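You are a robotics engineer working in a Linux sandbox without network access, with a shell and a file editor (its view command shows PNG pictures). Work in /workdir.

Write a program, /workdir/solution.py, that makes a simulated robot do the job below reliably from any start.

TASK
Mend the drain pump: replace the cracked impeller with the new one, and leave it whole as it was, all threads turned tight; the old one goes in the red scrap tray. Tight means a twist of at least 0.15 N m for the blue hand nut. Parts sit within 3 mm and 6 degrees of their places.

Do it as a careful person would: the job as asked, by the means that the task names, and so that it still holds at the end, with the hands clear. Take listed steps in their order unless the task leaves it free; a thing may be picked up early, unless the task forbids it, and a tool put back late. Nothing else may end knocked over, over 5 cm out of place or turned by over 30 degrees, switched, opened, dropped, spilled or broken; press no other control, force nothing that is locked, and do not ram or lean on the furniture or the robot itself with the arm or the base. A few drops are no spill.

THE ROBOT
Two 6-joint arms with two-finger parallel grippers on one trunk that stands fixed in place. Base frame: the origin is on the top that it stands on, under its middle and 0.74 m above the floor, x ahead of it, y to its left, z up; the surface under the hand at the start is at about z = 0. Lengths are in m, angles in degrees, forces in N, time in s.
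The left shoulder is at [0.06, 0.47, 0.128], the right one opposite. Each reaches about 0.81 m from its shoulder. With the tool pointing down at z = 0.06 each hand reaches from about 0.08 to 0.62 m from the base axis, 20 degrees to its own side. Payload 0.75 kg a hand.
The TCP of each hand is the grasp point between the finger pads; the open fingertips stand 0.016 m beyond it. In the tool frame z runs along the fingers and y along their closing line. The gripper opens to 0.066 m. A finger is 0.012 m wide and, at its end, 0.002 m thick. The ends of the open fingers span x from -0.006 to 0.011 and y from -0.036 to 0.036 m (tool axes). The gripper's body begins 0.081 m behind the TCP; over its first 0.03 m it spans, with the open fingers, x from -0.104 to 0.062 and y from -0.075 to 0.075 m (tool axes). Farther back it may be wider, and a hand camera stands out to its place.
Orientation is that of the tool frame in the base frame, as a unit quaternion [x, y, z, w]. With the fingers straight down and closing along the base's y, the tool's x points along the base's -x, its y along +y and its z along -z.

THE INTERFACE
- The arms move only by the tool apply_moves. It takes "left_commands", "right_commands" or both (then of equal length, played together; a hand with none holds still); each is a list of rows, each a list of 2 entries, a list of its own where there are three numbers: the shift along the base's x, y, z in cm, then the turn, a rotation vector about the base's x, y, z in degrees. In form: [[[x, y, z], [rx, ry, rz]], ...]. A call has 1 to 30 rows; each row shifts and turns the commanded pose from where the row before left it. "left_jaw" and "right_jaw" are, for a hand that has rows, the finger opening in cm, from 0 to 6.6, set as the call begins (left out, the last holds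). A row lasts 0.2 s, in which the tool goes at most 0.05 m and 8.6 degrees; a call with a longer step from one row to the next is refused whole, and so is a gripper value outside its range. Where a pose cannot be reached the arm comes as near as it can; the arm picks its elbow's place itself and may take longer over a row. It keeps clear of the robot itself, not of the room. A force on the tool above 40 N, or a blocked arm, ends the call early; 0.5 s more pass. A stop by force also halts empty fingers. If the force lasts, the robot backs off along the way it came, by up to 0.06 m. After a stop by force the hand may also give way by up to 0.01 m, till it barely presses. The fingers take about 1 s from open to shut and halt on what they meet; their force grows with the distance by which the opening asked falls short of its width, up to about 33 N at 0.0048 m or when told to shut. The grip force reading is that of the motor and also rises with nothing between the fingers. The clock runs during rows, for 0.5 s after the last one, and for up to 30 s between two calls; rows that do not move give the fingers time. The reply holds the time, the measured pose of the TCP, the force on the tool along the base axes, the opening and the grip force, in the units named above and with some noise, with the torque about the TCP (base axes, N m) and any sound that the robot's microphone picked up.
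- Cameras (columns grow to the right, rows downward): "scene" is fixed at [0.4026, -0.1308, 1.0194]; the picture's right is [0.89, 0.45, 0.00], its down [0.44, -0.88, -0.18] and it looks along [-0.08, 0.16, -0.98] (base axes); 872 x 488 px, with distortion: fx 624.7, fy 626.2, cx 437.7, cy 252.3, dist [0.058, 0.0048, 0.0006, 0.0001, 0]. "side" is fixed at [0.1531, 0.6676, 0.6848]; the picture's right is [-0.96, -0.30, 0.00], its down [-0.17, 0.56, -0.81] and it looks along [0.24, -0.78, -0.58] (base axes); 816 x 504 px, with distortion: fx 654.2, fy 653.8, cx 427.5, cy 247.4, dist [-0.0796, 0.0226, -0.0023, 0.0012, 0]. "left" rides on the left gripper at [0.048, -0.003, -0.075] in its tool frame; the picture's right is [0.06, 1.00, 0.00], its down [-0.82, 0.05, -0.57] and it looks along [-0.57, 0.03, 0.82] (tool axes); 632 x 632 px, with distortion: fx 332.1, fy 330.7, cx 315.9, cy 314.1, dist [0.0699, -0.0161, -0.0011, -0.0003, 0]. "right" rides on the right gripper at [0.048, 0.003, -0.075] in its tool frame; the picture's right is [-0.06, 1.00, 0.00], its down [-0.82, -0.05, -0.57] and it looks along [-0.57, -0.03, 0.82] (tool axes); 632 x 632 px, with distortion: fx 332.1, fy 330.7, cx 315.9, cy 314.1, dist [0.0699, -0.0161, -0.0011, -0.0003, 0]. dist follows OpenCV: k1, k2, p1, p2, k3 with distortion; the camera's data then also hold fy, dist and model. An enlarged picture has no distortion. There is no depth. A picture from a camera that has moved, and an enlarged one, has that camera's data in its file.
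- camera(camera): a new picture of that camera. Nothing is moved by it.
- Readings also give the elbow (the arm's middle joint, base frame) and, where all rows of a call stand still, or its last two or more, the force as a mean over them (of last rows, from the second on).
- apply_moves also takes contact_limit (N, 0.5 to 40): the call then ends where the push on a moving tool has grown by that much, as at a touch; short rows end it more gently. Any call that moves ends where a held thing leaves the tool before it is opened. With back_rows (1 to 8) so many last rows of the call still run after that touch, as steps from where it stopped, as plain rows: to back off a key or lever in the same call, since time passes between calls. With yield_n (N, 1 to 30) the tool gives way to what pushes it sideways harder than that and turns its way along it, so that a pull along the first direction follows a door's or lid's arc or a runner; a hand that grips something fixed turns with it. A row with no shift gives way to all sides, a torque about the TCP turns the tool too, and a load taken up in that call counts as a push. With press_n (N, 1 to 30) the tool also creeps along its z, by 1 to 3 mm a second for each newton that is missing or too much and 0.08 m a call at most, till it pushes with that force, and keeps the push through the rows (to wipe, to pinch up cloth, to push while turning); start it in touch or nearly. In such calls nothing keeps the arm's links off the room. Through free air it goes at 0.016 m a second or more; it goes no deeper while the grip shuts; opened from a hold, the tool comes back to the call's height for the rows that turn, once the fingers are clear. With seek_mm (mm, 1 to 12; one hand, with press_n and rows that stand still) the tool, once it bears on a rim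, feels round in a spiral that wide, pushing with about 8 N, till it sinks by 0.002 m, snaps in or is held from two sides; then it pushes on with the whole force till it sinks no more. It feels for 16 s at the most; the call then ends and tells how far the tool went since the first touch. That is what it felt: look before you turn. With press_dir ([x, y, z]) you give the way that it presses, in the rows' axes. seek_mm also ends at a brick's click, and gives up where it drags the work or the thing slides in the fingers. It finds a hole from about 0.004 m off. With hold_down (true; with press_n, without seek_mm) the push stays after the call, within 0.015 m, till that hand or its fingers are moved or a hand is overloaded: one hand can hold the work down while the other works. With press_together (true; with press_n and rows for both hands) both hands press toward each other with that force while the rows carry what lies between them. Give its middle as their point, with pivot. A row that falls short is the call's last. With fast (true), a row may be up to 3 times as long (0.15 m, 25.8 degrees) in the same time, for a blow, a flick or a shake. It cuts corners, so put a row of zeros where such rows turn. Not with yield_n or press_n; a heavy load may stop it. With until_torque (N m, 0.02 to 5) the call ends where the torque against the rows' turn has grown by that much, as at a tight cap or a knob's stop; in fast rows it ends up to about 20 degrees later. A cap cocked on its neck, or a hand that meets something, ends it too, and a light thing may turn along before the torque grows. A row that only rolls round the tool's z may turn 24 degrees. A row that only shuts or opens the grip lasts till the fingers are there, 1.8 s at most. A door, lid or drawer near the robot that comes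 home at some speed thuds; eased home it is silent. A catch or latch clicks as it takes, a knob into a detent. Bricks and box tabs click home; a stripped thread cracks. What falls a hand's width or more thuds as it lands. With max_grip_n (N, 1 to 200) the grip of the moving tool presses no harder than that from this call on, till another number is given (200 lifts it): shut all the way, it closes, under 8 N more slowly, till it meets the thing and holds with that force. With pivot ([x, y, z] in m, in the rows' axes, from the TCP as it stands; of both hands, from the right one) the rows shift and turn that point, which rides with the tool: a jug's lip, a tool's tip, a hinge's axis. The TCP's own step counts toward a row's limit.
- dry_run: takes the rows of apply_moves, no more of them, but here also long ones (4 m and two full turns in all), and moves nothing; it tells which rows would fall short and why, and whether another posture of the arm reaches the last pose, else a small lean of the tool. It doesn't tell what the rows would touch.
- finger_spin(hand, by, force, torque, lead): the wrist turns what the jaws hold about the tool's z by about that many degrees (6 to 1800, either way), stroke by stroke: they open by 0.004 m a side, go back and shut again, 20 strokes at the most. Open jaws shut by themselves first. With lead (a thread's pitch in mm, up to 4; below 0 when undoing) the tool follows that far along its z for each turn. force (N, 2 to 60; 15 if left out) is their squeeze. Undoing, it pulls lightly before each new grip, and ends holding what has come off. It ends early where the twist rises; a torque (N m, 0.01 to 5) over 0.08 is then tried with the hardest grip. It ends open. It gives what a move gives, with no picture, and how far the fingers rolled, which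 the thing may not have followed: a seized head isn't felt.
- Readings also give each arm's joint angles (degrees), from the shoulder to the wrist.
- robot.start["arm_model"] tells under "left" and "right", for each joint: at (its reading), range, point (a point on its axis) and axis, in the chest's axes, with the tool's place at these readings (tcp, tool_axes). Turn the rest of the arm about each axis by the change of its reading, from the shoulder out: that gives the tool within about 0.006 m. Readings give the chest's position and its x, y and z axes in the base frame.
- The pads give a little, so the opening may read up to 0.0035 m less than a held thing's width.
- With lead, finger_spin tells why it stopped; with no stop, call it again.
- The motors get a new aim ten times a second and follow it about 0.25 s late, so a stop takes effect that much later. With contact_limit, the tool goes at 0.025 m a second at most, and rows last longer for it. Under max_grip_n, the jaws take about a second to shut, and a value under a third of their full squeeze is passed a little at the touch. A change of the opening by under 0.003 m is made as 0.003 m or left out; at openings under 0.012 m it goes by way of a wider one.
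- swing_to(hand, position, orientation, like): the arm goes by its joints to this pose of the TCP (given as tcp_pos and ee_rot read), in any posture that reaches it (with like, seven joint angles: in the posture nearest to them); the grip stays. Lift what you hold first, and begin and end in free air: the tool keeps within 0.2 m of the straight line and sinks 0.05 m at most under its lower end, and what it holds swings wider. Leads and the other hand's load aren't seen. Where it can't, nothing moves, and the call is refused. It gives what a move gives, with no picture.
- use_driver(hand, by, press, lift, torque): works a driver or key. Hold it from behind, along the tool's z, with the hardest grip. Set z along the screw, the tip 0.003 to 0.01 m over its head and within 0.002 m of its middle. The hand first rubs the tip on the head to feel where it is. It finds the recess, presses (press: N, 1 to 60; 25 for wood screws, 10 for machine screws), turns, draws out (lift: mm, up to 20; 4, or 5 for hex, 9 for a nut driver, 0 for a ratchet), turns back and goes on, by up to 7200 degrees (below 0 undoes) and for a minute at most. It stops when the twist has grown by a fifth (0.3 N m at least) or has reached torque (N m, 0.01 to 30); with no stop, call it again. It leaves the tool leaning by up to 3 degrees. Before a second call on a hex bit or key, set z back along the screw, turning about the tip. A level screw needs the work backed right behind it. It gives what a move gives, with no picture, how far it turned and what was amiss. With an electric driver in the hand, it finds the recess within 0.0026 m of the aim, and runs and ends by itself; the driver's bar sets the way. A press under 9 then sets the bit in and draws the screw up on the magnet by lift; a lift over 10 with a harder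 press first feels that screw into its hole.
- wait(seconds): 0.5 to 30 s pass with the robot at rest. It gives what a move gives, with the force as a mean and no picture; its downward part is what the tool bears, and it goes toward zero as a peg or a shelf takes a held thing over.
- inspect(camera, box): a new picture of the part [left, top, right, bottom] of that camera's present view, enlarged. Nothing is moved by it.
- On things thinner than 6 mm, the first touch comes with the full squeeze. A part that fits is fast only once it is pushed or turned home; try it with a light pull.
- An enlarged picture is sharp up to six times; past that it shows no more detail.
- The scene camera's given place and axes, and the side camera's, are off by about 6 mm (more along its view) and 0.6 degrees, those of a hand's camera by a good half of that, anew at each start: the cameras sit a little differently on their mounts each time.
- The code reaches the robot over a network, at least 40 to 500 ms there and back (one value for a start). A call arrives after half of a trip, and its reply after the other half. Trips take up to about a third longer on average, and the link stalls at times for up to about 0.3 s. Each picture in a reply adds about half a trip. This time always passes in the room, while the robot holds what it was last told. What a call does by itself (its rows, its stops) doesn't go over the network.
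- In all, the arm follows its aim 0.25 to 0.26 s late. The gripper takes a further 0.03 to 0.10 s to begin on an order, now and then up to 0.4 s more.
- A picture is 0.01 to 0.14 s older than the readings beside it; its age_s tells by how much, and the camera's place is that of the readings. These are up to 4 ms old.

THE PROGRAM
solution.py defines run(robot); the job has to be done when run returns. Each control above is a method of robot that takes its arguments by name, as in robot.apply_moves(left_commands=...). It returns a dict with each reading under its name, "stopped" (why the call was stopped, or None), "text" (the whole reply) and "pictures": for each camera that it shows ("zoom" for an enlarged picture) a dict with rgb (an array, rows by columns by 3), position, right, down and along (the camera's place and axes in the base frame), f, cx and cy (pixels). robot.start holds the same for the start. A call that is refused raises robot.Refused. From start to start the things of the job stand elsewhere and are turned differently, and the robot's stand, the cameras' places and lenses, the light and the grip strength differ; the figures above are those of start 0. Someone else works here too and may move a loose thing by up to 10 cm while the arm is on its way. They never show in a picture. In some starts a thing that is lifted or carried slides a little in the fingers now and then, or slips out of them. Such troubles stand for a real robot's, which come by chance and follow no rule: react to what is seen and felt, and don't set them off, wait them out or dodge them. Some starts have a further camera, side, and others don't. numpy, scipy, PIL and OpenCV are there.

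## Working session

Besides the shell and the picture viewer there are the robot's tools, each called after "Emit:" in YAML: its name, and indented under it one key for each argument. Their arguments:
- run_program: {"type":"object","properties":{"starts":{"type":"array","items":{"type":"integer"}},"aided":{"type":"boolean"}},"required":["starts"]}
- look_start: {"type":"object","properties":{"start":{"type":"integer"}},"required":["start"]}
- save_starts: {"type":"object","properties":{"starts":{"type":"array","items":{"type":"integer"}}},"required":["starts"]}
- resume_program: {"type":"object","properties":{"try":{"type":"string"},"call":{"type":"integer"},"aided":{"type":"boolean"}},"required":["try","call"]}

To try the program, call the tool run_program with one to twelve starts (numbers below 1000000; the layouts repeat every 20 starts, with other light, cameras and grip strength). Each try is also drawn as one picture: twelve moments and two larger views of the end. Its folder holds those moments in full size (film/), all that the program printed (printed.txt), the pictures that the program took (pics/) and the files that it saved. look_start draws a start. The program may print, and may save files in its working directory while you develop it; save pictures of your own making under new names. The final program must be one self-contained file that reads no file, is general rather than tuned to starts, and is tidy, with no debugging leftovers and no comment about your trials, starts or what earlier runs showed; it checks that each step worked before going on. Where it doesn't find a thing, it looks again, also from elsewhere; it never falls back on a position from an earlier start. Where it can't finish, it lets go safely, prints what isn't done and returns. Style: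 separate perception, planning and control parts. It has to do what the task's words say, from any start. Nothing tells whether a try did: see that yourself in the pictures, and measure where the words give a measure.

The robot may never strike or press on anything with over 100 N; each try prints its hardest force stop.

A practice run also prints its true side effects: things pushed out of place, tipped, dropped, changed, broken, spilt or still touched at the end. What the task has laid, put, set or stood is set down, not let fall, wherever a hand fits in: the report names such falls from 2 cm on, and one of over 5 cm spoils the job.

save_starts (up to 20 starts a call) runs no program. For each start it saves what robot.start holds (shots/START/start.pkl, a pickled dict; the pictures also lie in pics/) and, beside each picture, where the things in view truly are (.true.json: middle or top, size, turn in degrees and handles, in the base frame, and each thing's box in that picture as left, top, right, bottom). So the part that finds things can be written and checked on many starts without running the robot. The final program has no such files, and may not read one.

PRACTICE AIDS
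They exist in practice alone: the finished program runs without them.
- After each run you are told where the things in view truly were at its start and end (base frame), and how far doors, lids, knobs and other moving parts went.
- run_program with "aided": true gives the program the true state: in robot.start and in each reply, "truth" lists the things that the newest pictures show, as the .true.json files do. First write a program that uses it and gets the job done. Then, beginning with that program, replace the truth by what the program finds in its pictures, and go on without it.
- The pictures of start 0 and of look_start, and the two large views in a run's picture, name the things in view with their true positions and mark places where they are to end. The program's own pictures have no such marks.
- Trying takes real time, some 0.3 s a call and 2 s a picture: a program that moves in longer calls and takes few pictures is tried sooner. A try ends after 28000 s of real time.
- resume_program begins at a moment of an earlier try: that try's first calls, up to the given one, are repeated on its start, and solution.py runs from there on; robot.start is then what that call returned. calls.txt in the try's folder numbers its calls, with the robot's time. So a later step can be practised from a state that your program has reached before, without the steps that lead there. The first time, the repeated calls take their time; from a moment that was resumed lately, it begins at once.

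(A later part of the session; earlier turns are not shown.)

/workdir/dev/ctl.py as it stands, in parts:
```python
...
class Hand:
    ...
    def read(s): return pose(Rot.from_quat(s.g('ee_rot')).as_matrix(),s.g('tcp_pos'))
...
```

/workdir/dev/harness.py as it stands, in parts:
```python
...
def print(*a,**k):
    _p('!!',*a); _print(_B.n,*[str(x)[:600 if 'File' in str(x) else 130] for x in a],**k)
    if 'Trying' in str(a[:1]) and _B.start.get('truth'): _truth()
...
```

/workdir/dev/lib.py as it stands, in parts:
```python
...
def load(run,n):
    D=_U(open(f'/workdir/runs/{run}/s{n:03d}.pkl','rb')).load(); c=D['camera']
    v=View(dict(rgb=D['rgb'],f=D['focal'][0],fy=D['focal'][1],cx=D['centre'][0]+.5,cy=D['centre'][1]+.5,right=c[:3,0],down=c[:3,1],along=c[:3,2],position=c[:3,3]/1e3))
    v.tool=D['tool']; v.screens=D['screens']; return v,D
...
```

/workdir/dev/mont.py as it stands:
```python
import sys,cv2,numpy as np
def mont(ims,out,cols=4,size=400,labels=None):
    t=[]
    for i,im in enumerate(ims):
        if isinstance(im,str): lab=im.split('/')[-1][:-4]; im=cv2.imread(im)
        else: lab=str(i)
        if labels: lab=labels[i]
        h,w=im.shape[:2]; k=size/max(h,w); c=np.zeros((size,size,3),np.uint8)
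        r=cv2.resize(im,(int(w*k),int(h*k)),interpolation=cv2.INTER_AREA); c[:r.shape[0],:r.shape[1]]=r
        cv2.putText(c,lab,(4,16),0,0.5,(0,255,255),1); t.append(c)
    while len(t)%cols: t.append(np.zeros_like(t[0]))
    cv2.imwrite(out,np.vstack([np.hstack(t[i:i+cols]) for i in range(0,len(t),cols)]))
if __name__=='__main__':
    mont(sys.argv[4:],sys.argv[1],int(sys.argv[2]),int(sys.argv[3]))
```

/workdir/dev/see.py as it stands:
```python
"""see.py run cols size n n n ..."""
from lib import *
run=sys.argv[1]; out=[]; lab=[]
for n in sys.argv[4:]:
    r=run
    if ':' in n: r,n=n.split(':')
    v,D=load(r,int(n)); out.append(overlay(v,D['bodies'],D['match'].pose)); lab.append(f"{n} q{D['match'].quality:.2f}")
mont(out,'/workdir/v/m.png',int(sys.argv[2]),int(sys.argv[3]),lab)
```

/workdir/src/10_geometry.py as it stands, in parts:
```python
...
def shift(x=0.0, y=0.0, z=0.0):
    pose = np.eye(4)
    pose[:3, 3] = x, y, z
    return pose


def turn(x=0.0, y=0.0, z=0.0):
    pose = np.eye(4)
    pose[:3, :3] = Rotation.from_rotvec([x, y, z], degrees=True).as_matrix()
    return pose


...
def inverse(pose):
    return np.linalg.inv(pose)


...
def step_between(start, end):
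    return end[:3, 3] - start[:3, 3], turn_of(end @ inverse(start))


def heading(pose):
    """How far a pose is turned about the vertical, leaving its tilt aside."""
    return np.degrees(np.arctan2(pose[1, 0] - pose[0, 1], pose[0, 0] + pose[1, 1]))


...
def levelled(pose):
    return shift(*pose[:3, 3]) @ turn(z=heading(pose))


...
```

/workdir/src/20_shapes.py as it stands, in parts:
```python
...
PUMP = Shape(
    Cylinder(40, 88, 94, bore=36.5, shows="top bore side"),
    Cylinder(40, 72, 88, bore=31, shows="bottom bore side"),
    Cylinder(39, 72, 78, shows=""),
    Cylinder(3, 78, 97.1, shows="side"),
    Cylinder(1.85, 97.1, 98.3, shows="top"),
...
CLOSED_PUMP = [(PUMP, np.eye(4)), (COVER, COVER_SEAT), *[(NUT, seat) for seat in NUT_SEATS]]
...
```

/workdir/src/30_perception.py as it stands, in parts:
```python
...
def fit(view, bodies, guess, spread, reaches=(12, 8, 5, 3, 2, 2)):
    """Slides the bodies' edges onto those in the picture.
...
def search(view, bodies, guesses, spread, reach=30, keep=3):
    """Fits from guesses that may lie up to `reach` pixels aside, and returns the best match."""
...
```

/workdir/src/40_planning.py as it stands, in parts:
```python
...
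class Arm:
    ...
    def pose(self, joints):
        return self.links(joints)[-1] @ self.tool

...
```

View /workdir/v/m.png

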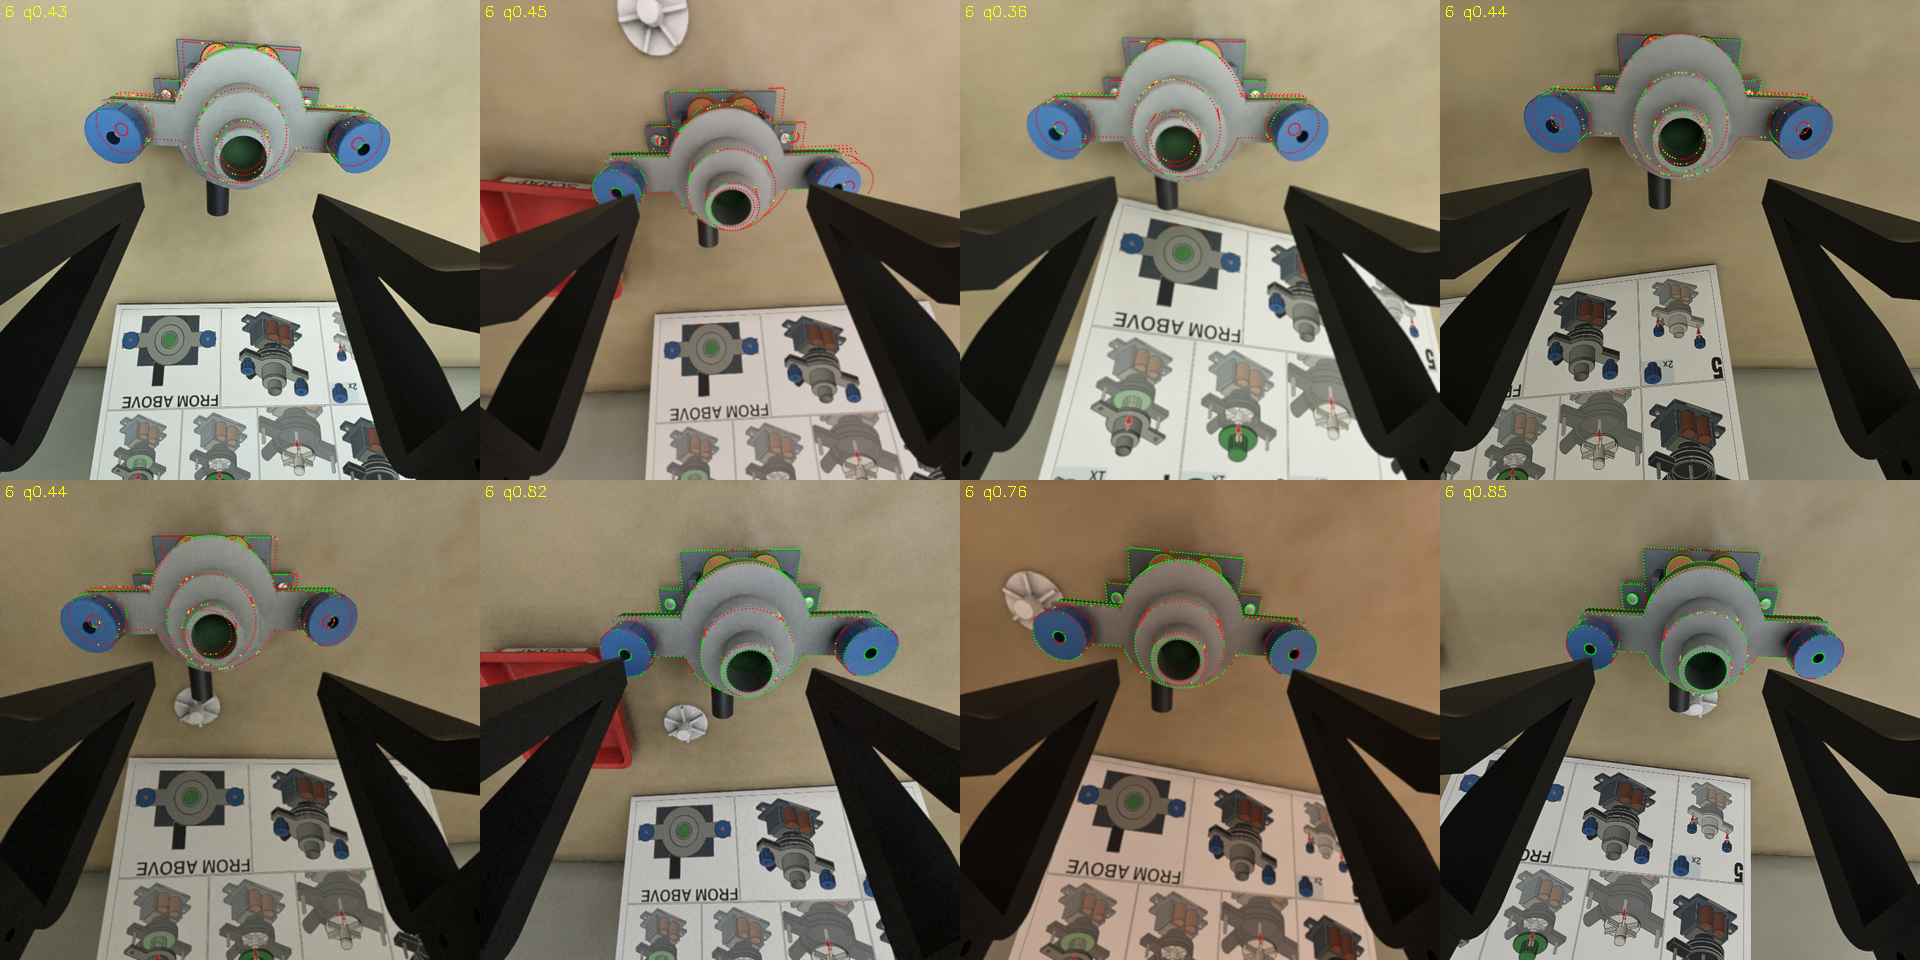

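```bash
cd /workdir/dev; cat > t30.py <<'EOF'
from lib import *; import time
for k in range(12):
    v,D=load(f'025_start{k}',6); g0=D['guesses'][6]   # angle 0, no flip
    g0=g0 if abs(heading(g0))<90 else g0@turn(z=180)
    t=time.time()
    gs=[shift(z=h)@g0@turn(z=a) for a in range(-9,10,3) for h in (-16,-8,0,8,16,24)]
    m=search(v,CLOSED_PUMP,gs,(15,15,12,4,4,6),reach=100,keep=8)
    m=fit(v,CLOSED_PUMP,m.pose,(15,15,12,4,4,6))
    true_tool=levelled(shift(*m.pose[:2,3]))@turn(z=heading(g0))@inverse(m.pose)@v.tool
    print(k,round(time.time()-t,1),f'q={m.quality:.2f}',*step_between(g0,m.pose),'tool err',*step_between(v.tool,true_tool))
EOF
python3 t30.py; cd ..; for k in 0 1 3 4 5 7 9 10; do echo "-- $k"; grep corr runs/025_start$k/log.txt | awk 'NR%9==1' | cut -c1-130; done
```

```text
0 1.4 q=0.82 [ 7.53 17.72  1.28] [1.4  0.59 4.14] tool err [-3.16  5.18 -0.83] [-1.4  -0.59 -4.14]
1 1.4 q=0.81 [-7.16 15.64  1.45] [-1.13  0.64  2.44] tool err [-2.96 -4.13  1.37] [ 1.13 -0.64 -2.44]
2 1.3 q=0.85 [-15.78  -1.45   1.49] [-1.64  2.33  0.77] tool err [-7.87 -5.67 -3.86] [ 1.64 -2.33 -0.77]
3 1.3 q=0.85 [-6.63  4.81  2.89] [-1.32  2.6   1.72] tool err [-9.05 -4.54 -0.42] [ 1.32 -2.6  -1.72]
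4 1.4 q=0.87 [ 5.59  2.96 -1.49] [ 1.2  -1.1  -2.36] tool err [3.8  3.94 0.57] [-1.2   1.1   2.36]
5 1.3 q=0.83 [0.55 5.54 1.62] [-0.49  0.12  3.35] tool err [-0.73 -1.73  1.28] [ 0.49 -0.12 -3.35]
6 1.4 q=0.82 [17.83 -1.29  2.3 ] [-2.39  0.15 -2.97] tool err [-0.41 -9.06  0.92] [ 2.39 -0.15  2.97]
7 1.3 q=0.84 [ -9.22 -20.92   2.  ] [-3.7   0.03  4.19] tool err [  0.95 -13.25   0.21] [ 3.7  -0.03 -4.19]
8 1.3 q=0.79 [-18.07 -15.43   0.89] [-1.26  2.86  2.41] tool err [-9.26 -4.86 -1.61] [ 1.26 -2.86 -2.41]
9 1.3 q=0.74 [  6.58 -18.57   2.05] [-1.84 -1.05 -0.39] tool err [ 3.46 -6.27 -1.4 ] [1.84 1.05 0.39]
10 1.4 q=0.86 [ 2.48 15.87  3.51] [1.19 2.33 1.86] tool err [-8.42  4.28 -2.15] [-1.19 -2.33 -1.86]
11 1.2 q=0.84 [-14.03  -3.39   0.87] [-0.98  1.47  1.93] tool err [-4.96 -3.72 -0.72] [ 0.98 -1.47 -1.93]
-- 0
  10   19.7   corr [-3.1  5.2 -0.8] [-1.4 -0.5 -0. ] 4.1 at [320.7  45.5 191.1] lean[ 0.7 -1.3] yaw-4 
 235  391.1       corr [-0.   7.5 -1.8] [0.4 1.  0.2] -0.8 at [327.7  58.  126.4] lean[13.3  8. ] yaw30 
-- 1
  10   19.5   corr [-0.5 -3.8  0.7] [1.  0.1 0. ] 2.5 at [332.5  24.6 197.1] lean[0.4 0.7] yaw-2 
 242  388.6       corr [-10.3  -4.1  -0.5] [3.3 1.8 0.6] -0.9 at [326.5  43.9 124.9] lean[7.3 5.4] yaw17 
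 371  556.2     corr [-1.6 -4.8  1.4] [ 1.1 -0.5  0. ] 3.1 at [327.5  42.8 117.7] lean[ 0.3 -0.5] yaw-0 held [  1.3  -0.3 -25.3] r
 414  599.2     corr [-1.9 -4.8  1.8] [ 1.3 -0.6 -0.1] 3.0 at [327.7  43.5 114.6] lean[-4.9 -2.4] yaw22 held [  1.4   0.  -24.7] r
 489  692.7     corr [-10.   -2.5  -0.1] [ 3.   1.4 -0. ] -0.9 at [324.2 -24.2 144.8] lean[-0.4  0.9] yaw0 
 638  933.1     corr [-9.  -3.7  1.4] [3.5 2.  0. ] -1.4 at [329.3 -22.9 132.3] lean[0.2 0.1] yaw-0 
-- 3
  10   19.5   corr [-4.7 -5.  -1.3] [ 1.4 -1.3  0. ] 1.7 at [271.9  85.  191.7] lean[1.3 1.4] yaw-2 
 233  384.0       corr [-6.4 -7.6  2. ] [ 0.4 -2.4  0.2] 2.6 at [270.1  92.8 133.8] lean[16.  -1.1] yaw-0 
 326  500.4     corr [-6.9 -5.1 -0.6] [ 1.5 -2.4 -0. ] 2.4 at [271.8  95.9 117.1] lean[-1.3 -0.3] yaw2 held [  2.3  -0.2 -24.8] r[
 395  586.9     corr [-8.  -5.1 -1.1] [ 1.2 -2.6  0. ] 1.8 at [272.2  30.4 152.8] lean[-0.8 -0.4] yaw0 held [ -0.2  -0.2 -22.7] r[
 520  804.3     corr [-8.3 -5.4 -0. ] [ 0.7 -2.6  0.1] 2.2 at [272.2  30.7 141.1] lean[ 1.4 -0.7] yaw1 
 605  906.5     corr [-7.8 -5.5 -0.7] [ 1.1 -2.7 -0. ] 1.9 at [273.   31.  146.3] lean[2.  1.1] yaw-0 
-- 4
  10   17.6   corr [3.7 3.9 0.6] [-1.2  1.1 -0. ] -2.4 at [333.7  54.  193.9] lean[-1.1 -1.2] yaw2 
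 232  338.0       corr [2.  4.4 3.1] [1.8 1.  0.3] 0.9 at [333.6  51.7 130.7] lean[5.2 5.9] yaw46 
 335  446.2     corr [3.9 4.2 0.3] [-1.2  1.1 -0. ] -2.7 at [335.2  53.5 123.8] lean[ 1.2 -0.3] yaw0 held [ -0.9   0.1 -26.6] r[ 0
 379  487.1     corr [3.6 3.7 0.7] [-1.1  1.   0. ] -2.4 at [335.4  52.8 183.6] lean[-0.6  0. ] yaw-0 held [ -0.1   0.3 -57.3] r[ 
 441  543.2     corr [4.5 3.7 0.3] [-1.3  1.  -0. ] -2.7 at [337.  119.  155.6] lean[ 0.2 -0. ] yaw-0 
 592  753.8     corr [6.4 3.7 1.6] [-1.2  1.4  0. ] -1.5 at [335.9 122.9 153.9] lean[0.  0.2] yaw-1 
-- 5
  10   18.9   corr [-0.7 -1.7  1.2] [ 0.5 -0.1  0. ] 3.4 at [277.2  89.7 198.3] lean[0.3 0.6] yaw-3 
 243  376.7       corr [-3.9 -4.9  2.3] [1.3 1.3 0.5] 2.9 at [271.1  89.1 129. ] lean[ 6.3 14.9] yaw58 
 343  505.5     corr [-2.1 -3.3  1.1] [ 0.6  0.4 -0. ] 3.5 at [278.8  94.4 129.6] lean[-1.   0.1] yaw-180 
 425  602.3     corr [-1.  -2.3  1.8] [ 0.4 -0.1  0. ] 3.4 at [278.1  29.8 147.4] lean[ 0.6 -0.3] yaw0 held [ -0.5  -0.2 -24.5] r[
 556  813.1     corr [-1.  -1.4  1.5] [-0.1 -0.1  0. ] 3.5 at [277.8  27.2 139.7] lean[ 0.3 -0.9] yaw1 
 643  906.9     corr [-1.6 -2.7  4.5] [ 0.2 -0.1  0. ] 3.5 at [278.9  27.2 148.3] lean[ 0.8 -0.5] yaw1 
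-- 7
  34   50.7   corr [ 1.7 -8.6  1.6] [ 2.2  0.1 -0. ] 5.1 at [283.4  85.9 196.7] lean[-0.1  2.2] yaw-6 
-- 9
  10   19.1   corr [ 3.6 -6.3 -1.4] [1.8 1.1 0. ] -0.3 at [277.9  97.9 194.7] lean[-0.6  1.5] yaw1 
 216  357.9       corr [  3.3 -16.8  -4.7] [-0.7  1.   0.2] 4.9 at [283.3  69.1 123.1] lean[ 7.  12.8] yaw56 
 308  478.0     corr [ 3.8 -5.7 -0.8] [1.9 1.  0. ] -0.5 at [279.8  86.9 115.5] lean[ 1.4 -0.4] yaw-1 held [  0.9   0.  -27.2] r[ 
 382  567.2     corr [ 4.4 -6.4 -0.6] [ 1.8  1.3 -0. ] -0.6 at [281.  153.1 130.8] lean[-0.6 -0.3] yaw-0 held [  0.1  -0.1 -23. ] 
 508  783.5     corr [ 6.4 -6.1 -0.3] [ 1.8  2.1 -0. ] -0.6 at [281.2 154.2 126. ] lean[-0.2  0. ] yaw-0 
 621  920.7     corr [ 3.  -5.6 -1.3] [1.9 1.  0. ] -0.4 at [279.5  21.4 146.4] lean[0.2 0.1] yaw-0 held [  0.2  -0.2 -23.5] r[-0.
 763 1153.7     corr [ 3.  -5.5  0.9] [ 1.5  0.9 -0. ] -0.4 at [277.5  25.6 152.7] lean[ 0.  -0.5] yaw-0 
-- 10
  10   20.2   corr [-8.4  4.3 -2.2] [-1.2 -2.3  0. ] 1.9 at [263.   99.1 194.3] lean[ 2.7 -1.5] yaw-2 
 229  390.8       corr [-5.1  9.8  1.9] [1.1 1.  0.4] -0.8 at [268.1 117.3 131.7] lean[ 6.9 14.6] yaw61 
 317  516.4     corr [-8.   5.7 -2.9] [-1.  -2.5  0. ] 2.0 at [274.7 111.7 123.2] lean[-3.4  0.3] yaw3 held [  0.8  -0.2 -27. ] r[
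 349  552.0     corr [-7.7  6.  -2.8] [-0.7 -2.6  0.3] 1.9 at [276.3 111.5 119.4] lean[-7.7 -4.6] yaw34 held [  4.2  -0.2 -26.6] r
 379  585.7     corr [-8.   7.8 -4.2] [ 0.1 -2.4  1. ] 2.0 at [274.9 115.3 133.4] lean[-16.3 -22.9] yaw56 
 443  672.4     corr [-7.7  5.7 -2. ] [-0.9 -2.5  0. ] 2.1 at [272.8 177.1 143.6] lean[ 0.2 -0.1] yaw0 held [  0.9   0.  -22. ] r[
 490  738.3     corr [-7.5  5.5 -1.7] [-0.9 -2.5 -0. ] 2.0 at [276.8 176.9 146.4] lean[ 0.4 -0.1] yaw0 held [ -3.   -0.1 -25.3] r[
 555  825.3     corr [-7.7  5.9 -1.8] [-0.9 -2.4 -0. ] 2.1 at [275.8 177.  132.8] lean[ 1.3 -0.5] yaw0 held [ -4.5  -0.1 -24. ] r[
 605  894.2     corr [-7.6  5.9 -1.7] [-0.9 -2.4 -0. ] 2.1 at [275.1 177.1 132.9] lean[ 1.7 -0.4] yaw3 held [ -3.5  -0.1 -24.2] r[
 725 1116.6     corr [-5.7  6.  -0. ] [-0.5 -1.6 -0. ] 2.1 at [272.7 179.3 129.9] lean[-0.4  0.1] yaw1 
```

```bash
cd /workdir; for k in 7 5 9; do echo "-- $k"; sed -n '/=== step 5/,/=== step 6/p' runs/025_start$k/log.txt | grep -v TRUTH | head -22 | cut -c1-170; done
```

```text
-- 7
 249  352.3 === step 5
 249  352.3 > scrap cracked impeller
 249  352.3   > fetch cracked impeller
 249  352.3     > reach_for cracked impeller
 249  352.3       plan ('right', '[272.2  77.1 104.9] lean[4.  6.9] yaw60', '->', '[ 270.9 -262.    29.9] lean[8.  0.1] yaw0')
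 251  358.2       travel left [290.1 469.9 300. ] lean[0. 0.] yaw0 miss [ 0.5  1.9 -2.9] bias [-0.6 -0.5 -0.3 -0.1  0.6 -0.7]
 253  364.1       travel right [272.2  77.1 131.2] lean[4.  6.9] yaw60 miss [-0.3  1.8 -6.1] bias [ 0.3 -1.7 -0.5 -0.4  0.3  0.1]
 255  365.5       search#41 PUMP 2 q=0.25 n=661 d [5.2 1.5 3.1] [ 0.5 -1.4 -0.2] at [278.   79.5   3.1]
 255  365.5       search#42 PUMP 2 q=0.30 n=670 d [ 3.5 14.4 12.7] [ 0.3 -0.5  3.8] at [276.3  92.4   7.7]
 255  365.5 !! Trying again: the pump doesn't show clearly.
 256  365.5 > recover
 259  370.0 > scrap cracked impeller
 259  370.0   > fetch cracked impeller
 259  370.0     > reach_for cracked impeller
 259  370.0       plan ('right', '[272.2  77.1 104.9] lean[4.  6.9] yaw60', '->', '[ 270.9 -262.    29.9] lean[8.  0.1] yaw0')
 261  372.1       travel right [272.2  77.1 131.2] lean[4.  6.9] yaw60 miss [-1.  -0.8  0.4] bias [ 0.1 -1.3 -1.4 -0.4  0.9  0.1]
 263  373.2       search#43 PUMP 2 q=0.29 n=741 d [5.6 1.5 3.3] [ 0.6  0.1 -0.5] at [278.4  79.5   3.3]
 263  373.2       search#44 PUMP 2 q=0.27 n=660 d [ 2.4 14.9 23.3] [ 0.3 -0.   3.5] at [275.1  93.   18.3]
 263  373.2 !! Trying again: the pump doesn't show clearly.
 264  373.2 > recover
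 267  377.5 > scrap cracked impeller
 267  377.5   > fetch cracked impeller
-- 5
 229  354.0 === step 5
 229  354.0 > scrap cracked impeller
 229  354.0   > fetch cracked impeller
 229  354.0     > reach_for cracked impeller
 229  354.0       plan ('right', '[276.5  94.2 104.7] lean[ 7.9 13.7] yaw60', '->', '[ 277.8 -244.    29.7] lean[15.8  0.1] yaw0')
 231  360.1       travel left [290. 470. 300.] lean[0. 0.] yaw0 miss [ 1.1  0.1 -2.5] bias [ 0.4 -0.1 -1.1 -0.7  0.6  0.4]
 233  366.3       travel right [276.5  94.2 131. ] lean[ 7.9 13.7] yaw60 miss [ 2.  -0.2 -3.9] bias [ 0.3 -1.1 -1.8 -0.6  1.1  0.5]
 235  367.7       search#27 PUMP 2 q=0.31 n=598 d [2.5 0.3 1.6] [ 0.1 -0.6  2.1] at [280.2  96.4   1.6]
 235  367.7       search#28 PUMP 2 q=0.36 n=652 d [6.6 4.8 2.5] [ 1.8 -1.4 11.7] at [284.2 100.9  -2.5]
 235  367.7 !! Trying again: the pump doesn't show clearly.
 236  367.7 > recover
 239  372.9 > scrap cracked impeller
 239  372.9   > fetch cracked impeller
 239  372.9     > reach_for cracked impeller
 239  372.9       plan ('right', '[276.5  94.2 104.7] lean[ 7.9 13.7] yaw60', '->', '[ 277.8 -244.    29.7] lean[15.8  0.1] yaw0')
 241  375.4       travel right [276.5  94.2 131. ] lean[ 7.9 13.7] yaw60 miss [-0.8  0.2 -4.8] bias [ 0.3 -1.5 -0.7 -0.6  0.5  0.1]
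 243  376.7       search#29 PUMP 2 q=0.31 n=618 d [ 1.6 -1.   2. ] [-0.7 -0.2  1.6] at [279.3  95.1   2. ]
 243  376.7       search#30 PUMP 2 q=0.73 n=667 d [8.3 1.5 2.9] [-1.7 -2.   8.3] at [285.9  97.6  -2.1]
 243  376.7       corr [-3.9 -4.9  2.3] [1.3 1.3 0.5] 2.9 at [271.1  89.1 129. ] lean[ 6.3 14.9] yaw58 
 245  379.7       settle miss [-0.1  0.1  1. ] [ 0.1 -0.1  0.2]
 247  380.7       search#31 PUMP 2 q=0.67 n=541 d [ 0.1 -0.4  0.2] [-0.3 -0.2 -0.2] at [277.7  95.7   0.2]
 247  380.7       search#32 PUMP 2 q=0.67 n=542 d [ 0.1 -0.4  5.2] [-0.3 -0.2  5.8] at [277.7  95.7   0.2]
-- 9
 210  343.7 === step 5
 210  343.7 > scrap cracked impeller
 210  343.7   > fetch cracked impeller
 210  343.7     > reach_for cracked impeller
 210  343.7       plan ('right', '[280.   85.2 104.7] lean[ 7.9 13.7] yaw60', '->', '[ 275.8 -254.    29.7] lean[15.8  0.2] yaw1')
 212  350.1       travel left [290.1 470.  300. ] lean[0. 0.] yaw0 miss [ 0.9  0.4 -2.8] bias [-0.3 -0.3 -0.7 -0.5  0.6 -0.3]
 214  356.4       travel right [280.   85.2 131. ] lean[ 7.9 13.7] yaw60 miss [-0.9  1.2 -3.7] bias [ 0.2 -1.6 -0.5 -0.7  0.1  0.3]
 216  357.9       search#27 PUMP 2 q=0.21 n=673 d [-0.7  7.1  4.4] [ 0.2 -0.8  0.6] at [280.4  94.1   4.4]
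 216  357.9       search#28 PUMP 2 q=0.79 n=677 d [-0.1 17.   9.7] [-0.1 -2.2 10.5] at [280.9 104.    4.7]
 216  357.9       corr [  3.3 -16.8  -4.7] [-0.7  1.   0.2] 4.9 at [283.3  69.1 123.1] lean[ 7.  12.8] yaw56 
 218  361.1       settle miss [0.6 0.3 0.9] [ 0.2 -0.1 -0.1]
 220  362.2       search#29 PUMP 2 q=0.73 n=604 d [-0.1  0.1  0. ] [ 0.  -0.1 -0. ] at [281.   87.1   0. ]
 220  362.2       corr [  3.5 -16.9  -4.7] [-0.7  1.1  0.2] 4.9 at [281.   86.4 108. ] lean[ 8.  13.7] yaw60 
 221  364.0       settle miss [ 0.7  0.3 -1. ] [-0.  -0.  -0.1]
 225  368.3     search#30 IMPELLER 1 q=0.75 n=129 d [-0.5 -0.  -0.1] [0.  2.7 0.2] at [ 5.2 -0.  24.9]
 225  368.3   > set_down right w=14.3
 227  374.9     travel right [ 274.9 -254.    53.2] lean[18.6  0.4] yaw1 miss [ 0.5 -1.  -2.5] bias [-0.  -0.4 -0.8  0.   0.7 -0.2]
 228  374.9     search#31 IMPELLER 1 q=0.68 n=126 d [-1.   0.2  1.7] [ 0.  -0.3  2.4] at [ 4.2  0.2 26.5]
 230  378.0       step miss [ 0.1  0.3 -0.5] z 31.2 F [0.8 1.1 3.1]
 231  379.1       step miss [-0.2  0.7  0.1] z 27.8 F [0.3 0.7 5.2]
 232  380.1       step miss [1.1 1.7 3.1] z 26.8 F [-0.6 -1.3 11.2]
 233  381.2       step miss [1.9 2.7 6.9] z 26.6 F [-3.5 -3.1 19.7]
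```

```bash
cd /workdir; cat >> src/34_parts.py <<'EOF'


def match_pump(view, bodies, pump):
    """The pump's match in a hand's view: near where it is expected, or else wherever the arm's errors allow."""
    match = search(view, bodies, [pump], (6, 6, 6, 2, 2, 3), reach=24)
    if match.quality > 0.65:
        return match
    tcp = view.tool[:3, 3]
    guesses = [shift(*tcp) @ shift(z=rise) @ turn(x, y, z) @ shift(*-tcp) @ pump
               for rise, x, y, z in product((-5, 5), (-3, 0, 3), (-3, 0, 3), (-8, -4, 0, 4, 8))]
    wide = search(view, bodies, guesses, (12, 12, 10, 3, 3, 4), reach=110, keep=8)
    return max(match, wide, fit(view, bodies, wide.pose, (12, 12, 10, 3, 3, 4)), key=lambda match: match.quality)
EOF
cd dev; cat > t31.py <<'EOF'
from lib import *; import time,re
cases=[(k,6) for k in range(12)]
for k in (0,1,3,4,5,7,9,10):
    L=open(f'/workdir/runs/025_start{k}/log.txt').read().split('=== step 5')[1]
    cases.append((k,int(re.search(r'search#(\d+) PUMP',L).group(1))))
for k,n in cases:
    v,D=load(f'025_start{k}',n); g0=D['guesses'][6] if n==6 else D['guesses'][0]
    g0=g0 if abs(heading(g0))<90 else g0@turn(z=180)
    t=time.time()
    m=match_pump(v,D['bodies'],g0)
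    true_tool=(shift(*m.pose[:2,3])@turn(z=heading(g0)) if n==6 else g0)@inverse(m.pose)@v.tool
    print(k,n,round(time.time()-t,1),f'q={m.quality:.2f}',f"was {D['match'].quality:.2f}",'tool err',*step_between(v.tool,true_tool))
EOF
python3 t31.py
```

```text
0 6 2.2 q=0.82 was 0.82 tool err [-3.15  5.18 -0.84] [-1.4  -0.59 -4.13]
1 6 2.1 q=0.82 was 0.80 tool err [-0.72 -2.9   1.12] [ 0.77  0.02 -2.55]
2 6 2.0 q=0.86 was 0.43 tool err [-9.28 -5.72 -3.4 ] [ 1.65 -2.75 -0.75]
3 6 2.0 q=0.86 was 0.72 tool err [-9.1  -4.55 -0.37] [ 1.32 -2.61 -1.7 ]
4 6 0.1 q=0.87 was 0.88 tool err [3.79 3.92 0.57] [-1.19  1.1   2.37]
5 6 0.1 q=0.79 was 0.83 tool err [-0.62 -1.66  1.62] [ 0.47 -0.09 -3.17]
6 6 2.0 q=0.82 was 0.45 tool err [-0.36 -9.06  0.94] [ 2.39 -0.14  2.97]
7 6 2.0 q=0.83 was 0.44 tool err [  0.94 -13.28   0.22] [ 3.7  -0.04 -4.19]
8 6 2.0 q=0.79 was 0.36 tool err [-9.26 -4.82 -1.67] [ 1.25 -2.87 -2.42]
9 6 2.2 q=0.77 was 0.76 tool err [ 4.57 -6.3  -1.47] [1.85 1.37 0.38]
10 6 0.1 q=0.86 was 0.85 tool err [-8.37  4.27 -2.16] [-1.19 -2.32 -1.86]
11 6 1.9 q=0.84 was 0.44 tool err [-4.96 -3.71 -0.72] [ 0.97 -1.47 -1.93]
0 27 0.1 q=0.83 was 0.83 tool err [ 0.18  0.05 -0.24] [0.3  0.33 0.14]
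1 29 0.1 q=0.72 was 0.35 tool err [ 0.49 -1.11 -4.7 ] [1.48 0.51 1.23]
3 27 0.1 q=0.88 was 0.87 tool err [ 0.54 -2.32  2.65] [-1.    0.06 -0.05]
4 27 0.1 q=0.89 was 0.89 tool err [ 1.23 -1.39  1.05] [0.21 0.24 0.34]
5 27 1.6 q=0.72 was 0.31 tool err [-3.72 -4.78  2.39] [ 1.83  2.21 -2.19]
7 41 1.6 q=0.39 was 0.25 tool err [  0.43 -21.17  -7.03] [-3.1   3.82  6.32]
9 27 1.6 q=0.79 was 0.21 tool err [  3.38 -16.77  -4.48] [-0.24  2.22 -4.67]
10 27 1.6 q=0.83 was 0.26 tool err [-5.1   9.88  1.91] [0.96 0.85 1.19]
```

```bash
cd /workdir; for k in 0 1 5; do echo "-- $k"; grep -B3 "isn't where it was" runs/025_start$k/log.txt | grep -v TRUTH | head -12 | cut -c1-170; done; for k in 1 3 4 9; do echo "-- $k";  grep -B4 "doesn't sit" runs/025_start$k/log.txt | head -11 | cut -c1-170; done
```

```text
-- 0
 262  425.3       search#33 IMPELLER 1 q=0.71 n=210 d [ 0.3 -0.8  0.2] [-0.4 -0.1  0.1] at [469.4  -1.8  -1.8]
 264  428.4       settle miss [ 1.   0.1 -0.2] [-0.  -0.1  0.5]
 266  429.4       search#34 IMPELLER 1 q=0.38 n=176 d [-0.5  0.4  0.4] [-0.6  0.1 -0.1] at [468.9  -1.4  -1.4]
 266  429.4 !! Trying again: the new impeller isn't where it was.
--
 281  453.9       search#36 IMPELLER 1 q=0.69 n=214 d [ 0.3 -1.2  0.6] [-0.1 -0.1 -0.2] at [469.   -2.4  -1.3]
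 282  455.8       settle miss [0.3 0.5 1.3] [0.2 0.2 0.2]
 284  457.0       search#37 IMPELLER 1 q=0.39 n=176 d [-0.1  0.9  0.1] [-0.4  0.1  0.4] at [468.9  -1.4  -1.2]
 284  457.0 !! Trying again: the new impeller isn't where it was.
--
 299  480.7       search#39 IMPELLER 1 q=0.72 n=215 d [ 0.1 -1.2  0.9] [-0.2  0.1 -0. ] at [471.7  -4.5  -0.9]
 300  482.6       settle miss [ 0.   1.2 -0.3] [-0.   0.  -0.2]
-- 1
 274  432.6       search#35 IMPELLER 1 q=0.92 n=225 d [ 1.6 -1.5  0. ] [ 0.4 -0.  50.1] at [223.6 -81.5   0. ]
 276  435.7       settle miss [0.8 0.3 0.2] [-0.2 -0.1  0.2]
 278  436.7       search#36 IMPELLER 1 q=0.44 n=185 d [ 1.1  0.1 -0.3] [ 0.2 -0.1  0.2] at [224.7 -81.4  -0.3]
 278  436.7 !! Trying again: the new impeller isn't where it was.
--
 289  456.4       search#37 IMPELLER 1 q=0.91 n=227 d [-0.4 -1.6 -0.1] [ 0.1 -0.2 50.1] at [223.6 -81.6  -0.1]
 290  458.5       settle miss [-0.5 -0.8 -0.1] [-0.4  0.2  0.3]
 292  459.6       search#38 IMPELLER 1 q=0.45 n=182 d [0.9 0.3 0.2] [ 0.2 -0.1  0.2] at [224.6 -81.3   0.1]
 292  459.6 !! Trying again: the new impeller isn't where it was.
-- 5
 304  454.0       search#48 SIEVE 1 q=0.96 n=184 d [ 0.4  0.1 -0. ] [ 0.1 -0.5  0.1] at [99.5 95.6 -1.9]
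 305  455.7       settle miss [ 0.4  1.3 -0.4] [ 0.2 -0.1  0. ]
 307  456.8       search#49 SIEVE 1 q=0.31 n=141 d [-1.2  0.2  3.2] [-0.  -0.3  0. ] at [98.2 95.8  1.3]
 307  456.8 !! Trying again: the sieve isn't where it was.
-- 1
 574  859.5   > check_seated right w=42.8 hand nut
 575  859.5     search#105 PUMP 4 q=0.92 n=344 d [-0.  -0.1  1. ] [ 0.1 -0.1 -0.1] at [326.9  43.3   1. ]
 575  859.5     corr [-9.8 -2.5  0. ] [ 3.   1.4 -0. ] -0.8 at [325.  -23.5 129. ] lean[-1.2  0.8] yaw0 
 575  859.5     search#106 NUT 1 q=0.86 n=115 d [-1.5  0.4  1.8] [-0.6  0.1  0. ] at [325.7 -22.2 102.5]
 575  859.5 !! Trying again: the hand nut doesn't sit on its place.
--
 606  897.2   > check_seated right w=42.8 hand nut
 607  897.2     search#109 PUMP 4 q=0.92 n=358 d [-0.  -0.4  1.5] [ 0.2 -0.  -0.3] at [326.9  43.    1.5]
 607  897.2     corr [-9.8 -2.4 -0.2] [ 3.   1.4 -0. ] -0.9 at [327.1 -22.2 141.2] lean[ 0.  -0.3] yaw2 
 607  897.2     search#110 NUT 1 q=0.89 n=116 d [-1.4  0.4  1.4] [-0.4 -0.3 -0. ] at [325.7 -22.2 103. ]
 607  897.2 !! Trying again: the hand nut doesn't sit on its place.
-- 3
 491  771.1   > check_seated left w=42.6 hand nut
 492  771.1     search#87 PUMP 4 q=0.91 n=389 d [ 0.  -0.3  0.6] [-0.1 -0.  -0.3] at [271.1  96.3   0.6]
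 492  771.1     corr [-8.  -5.4 -1.1] [ 1.2 -2.6 -0. ] 2.0 at [271.7  31.3 141.3] lean[-0.5  0.1] yaw2 
 492  771.1     search#88 NUT 1 q=0.89 n=116 d [-1.6  0.   2.2] [-0.1  0.  -0. ] at [268.9  30.7 102.9]
 492  771.1 !! Trying again: the hand nut doesn't sit on its place.
--
 519  804.3   > check_seated left w=42.6 hand nut
 520  804.3     search#91 PUMP 4 q=0.85 n=390 d [-0.2  0.1  1.2] [0.2 0.1 0.1] at [270.9  96.8   1.2]
 520  804.3     corr [-8.3 -5.4 -0. ] [ 0.7 -2.6  0.1] 2.2 at [272.2  30.7 141.1] lean[ 1.4 -0.7] yaw1 
 520  804.3     search#92 NUT 1 q=0.91 n=116 d [-1.7  0.   1.6] [-0.2 -0.4  0. ] at [268.8  30.7 103.6]
 520  804.3 !! Trying again: the hand nut doesn't sit on its place.
-- 4
 521  688.8   > check_seated left w=42.5 hand nut
 522  688.8     search#97 PUMP 4 q=0.87 n=532 d [-0.   0.2  0.4] [-0.   0.   0.2] at [334.6  53.9   0.4]
 522  688.8     corr [4.3 3.7 0.2] [-1.3  1.  -0. ] -2.7 at [337.6 119.7 157.5] lean[ 0.9 -0.2] yaw2 
 522  688.8     search#98 NUT 1 q=0.94 n=116 d [-1.6 -0.1  3.1] [-0.  -0.1  0. ] at [333.9 119.5 103.8]
 522  688.8 !! Trying again: the hand nut doesn't sit on its place.
--
 552  718.0   > check_seated left w=42.5 hand nut
 553  718.0     search#103 PUMP 4 q=0.88 n=558 d [ 0.4 -0.1  0.4] [-0.2  0.   0.2] at [335.   53.6   0.4]
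 553  718.0     corr [4.3 3.7 0.3] [-1.3  1.  -0. ] -2.7 at [337.8 117.1 160.8] lean[ 0.4 -0. ] yaw1 
 553  718.0     search#104 NUT 1 q=0.93 n=116 d [-1.5 -0.2  0.9] [-0.1 -0.3  0. ] at [334.  119.4 103.8]
 553  718.0 !! Trying again: the hand nut doesn't sit on its place.
-- 9
 461  730.6   > check_seated left w=42.6 hand nut
 462  730.6     search#85 PUMP 4 q=0.81 n=483 d [0.4 0.8 0.2] [ 0.1 -0.   0.1] at [281.5  87.9   0.2]
 462  730.6     corr [ 4.2 -6.8 -0.8] [ 1.6  1.3 -0. ] -0.4 at [284.  151.  157.8] lean[ 0.  -0.1] yaw2 
 462  730.6     search#86 NUT 1 q=0.85 n=116 d [-1.2 -0.4  2. ] [-0.3 -0.1  0. ] at [280.9 152.7 102.7]
 462  730.6 !! Trying again: the hand nut doesn't sit on its place.
--
 494  769.4   > check_seated left w=42.6 hand nut
 495  769.4     search#91 PUMP 4 q=0.82 n=514 d [0.3 0.1 0.2] [0.1 0.  0.1] at [281.4  87.2   0.2]
 495  769.4     corr [ 4.1 -6.6 -1.3] [1.7 1.3 0. ] -0.4 at [283.6 150.2 160.7] lean[ 0.7 -0.2] yaw2 
 495  769.4     search#92 NUT 1 q=0.85 n=116 d [-1.3 -0.4  1. ] [-0.3 -0.1 -0. ] at [280.8 152.6 102.8]
 495  769.4 !! Trying again: the hand nut doesn't sit on its place.
```

```bash
cd /workdir; python3 dev/see.py 025_start0 4 480 33 34 025_start1:36 025_start5:49 025_start7:41 025_start4:98 025_start3:88 025_start1:106
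```

```text
(no output)
```

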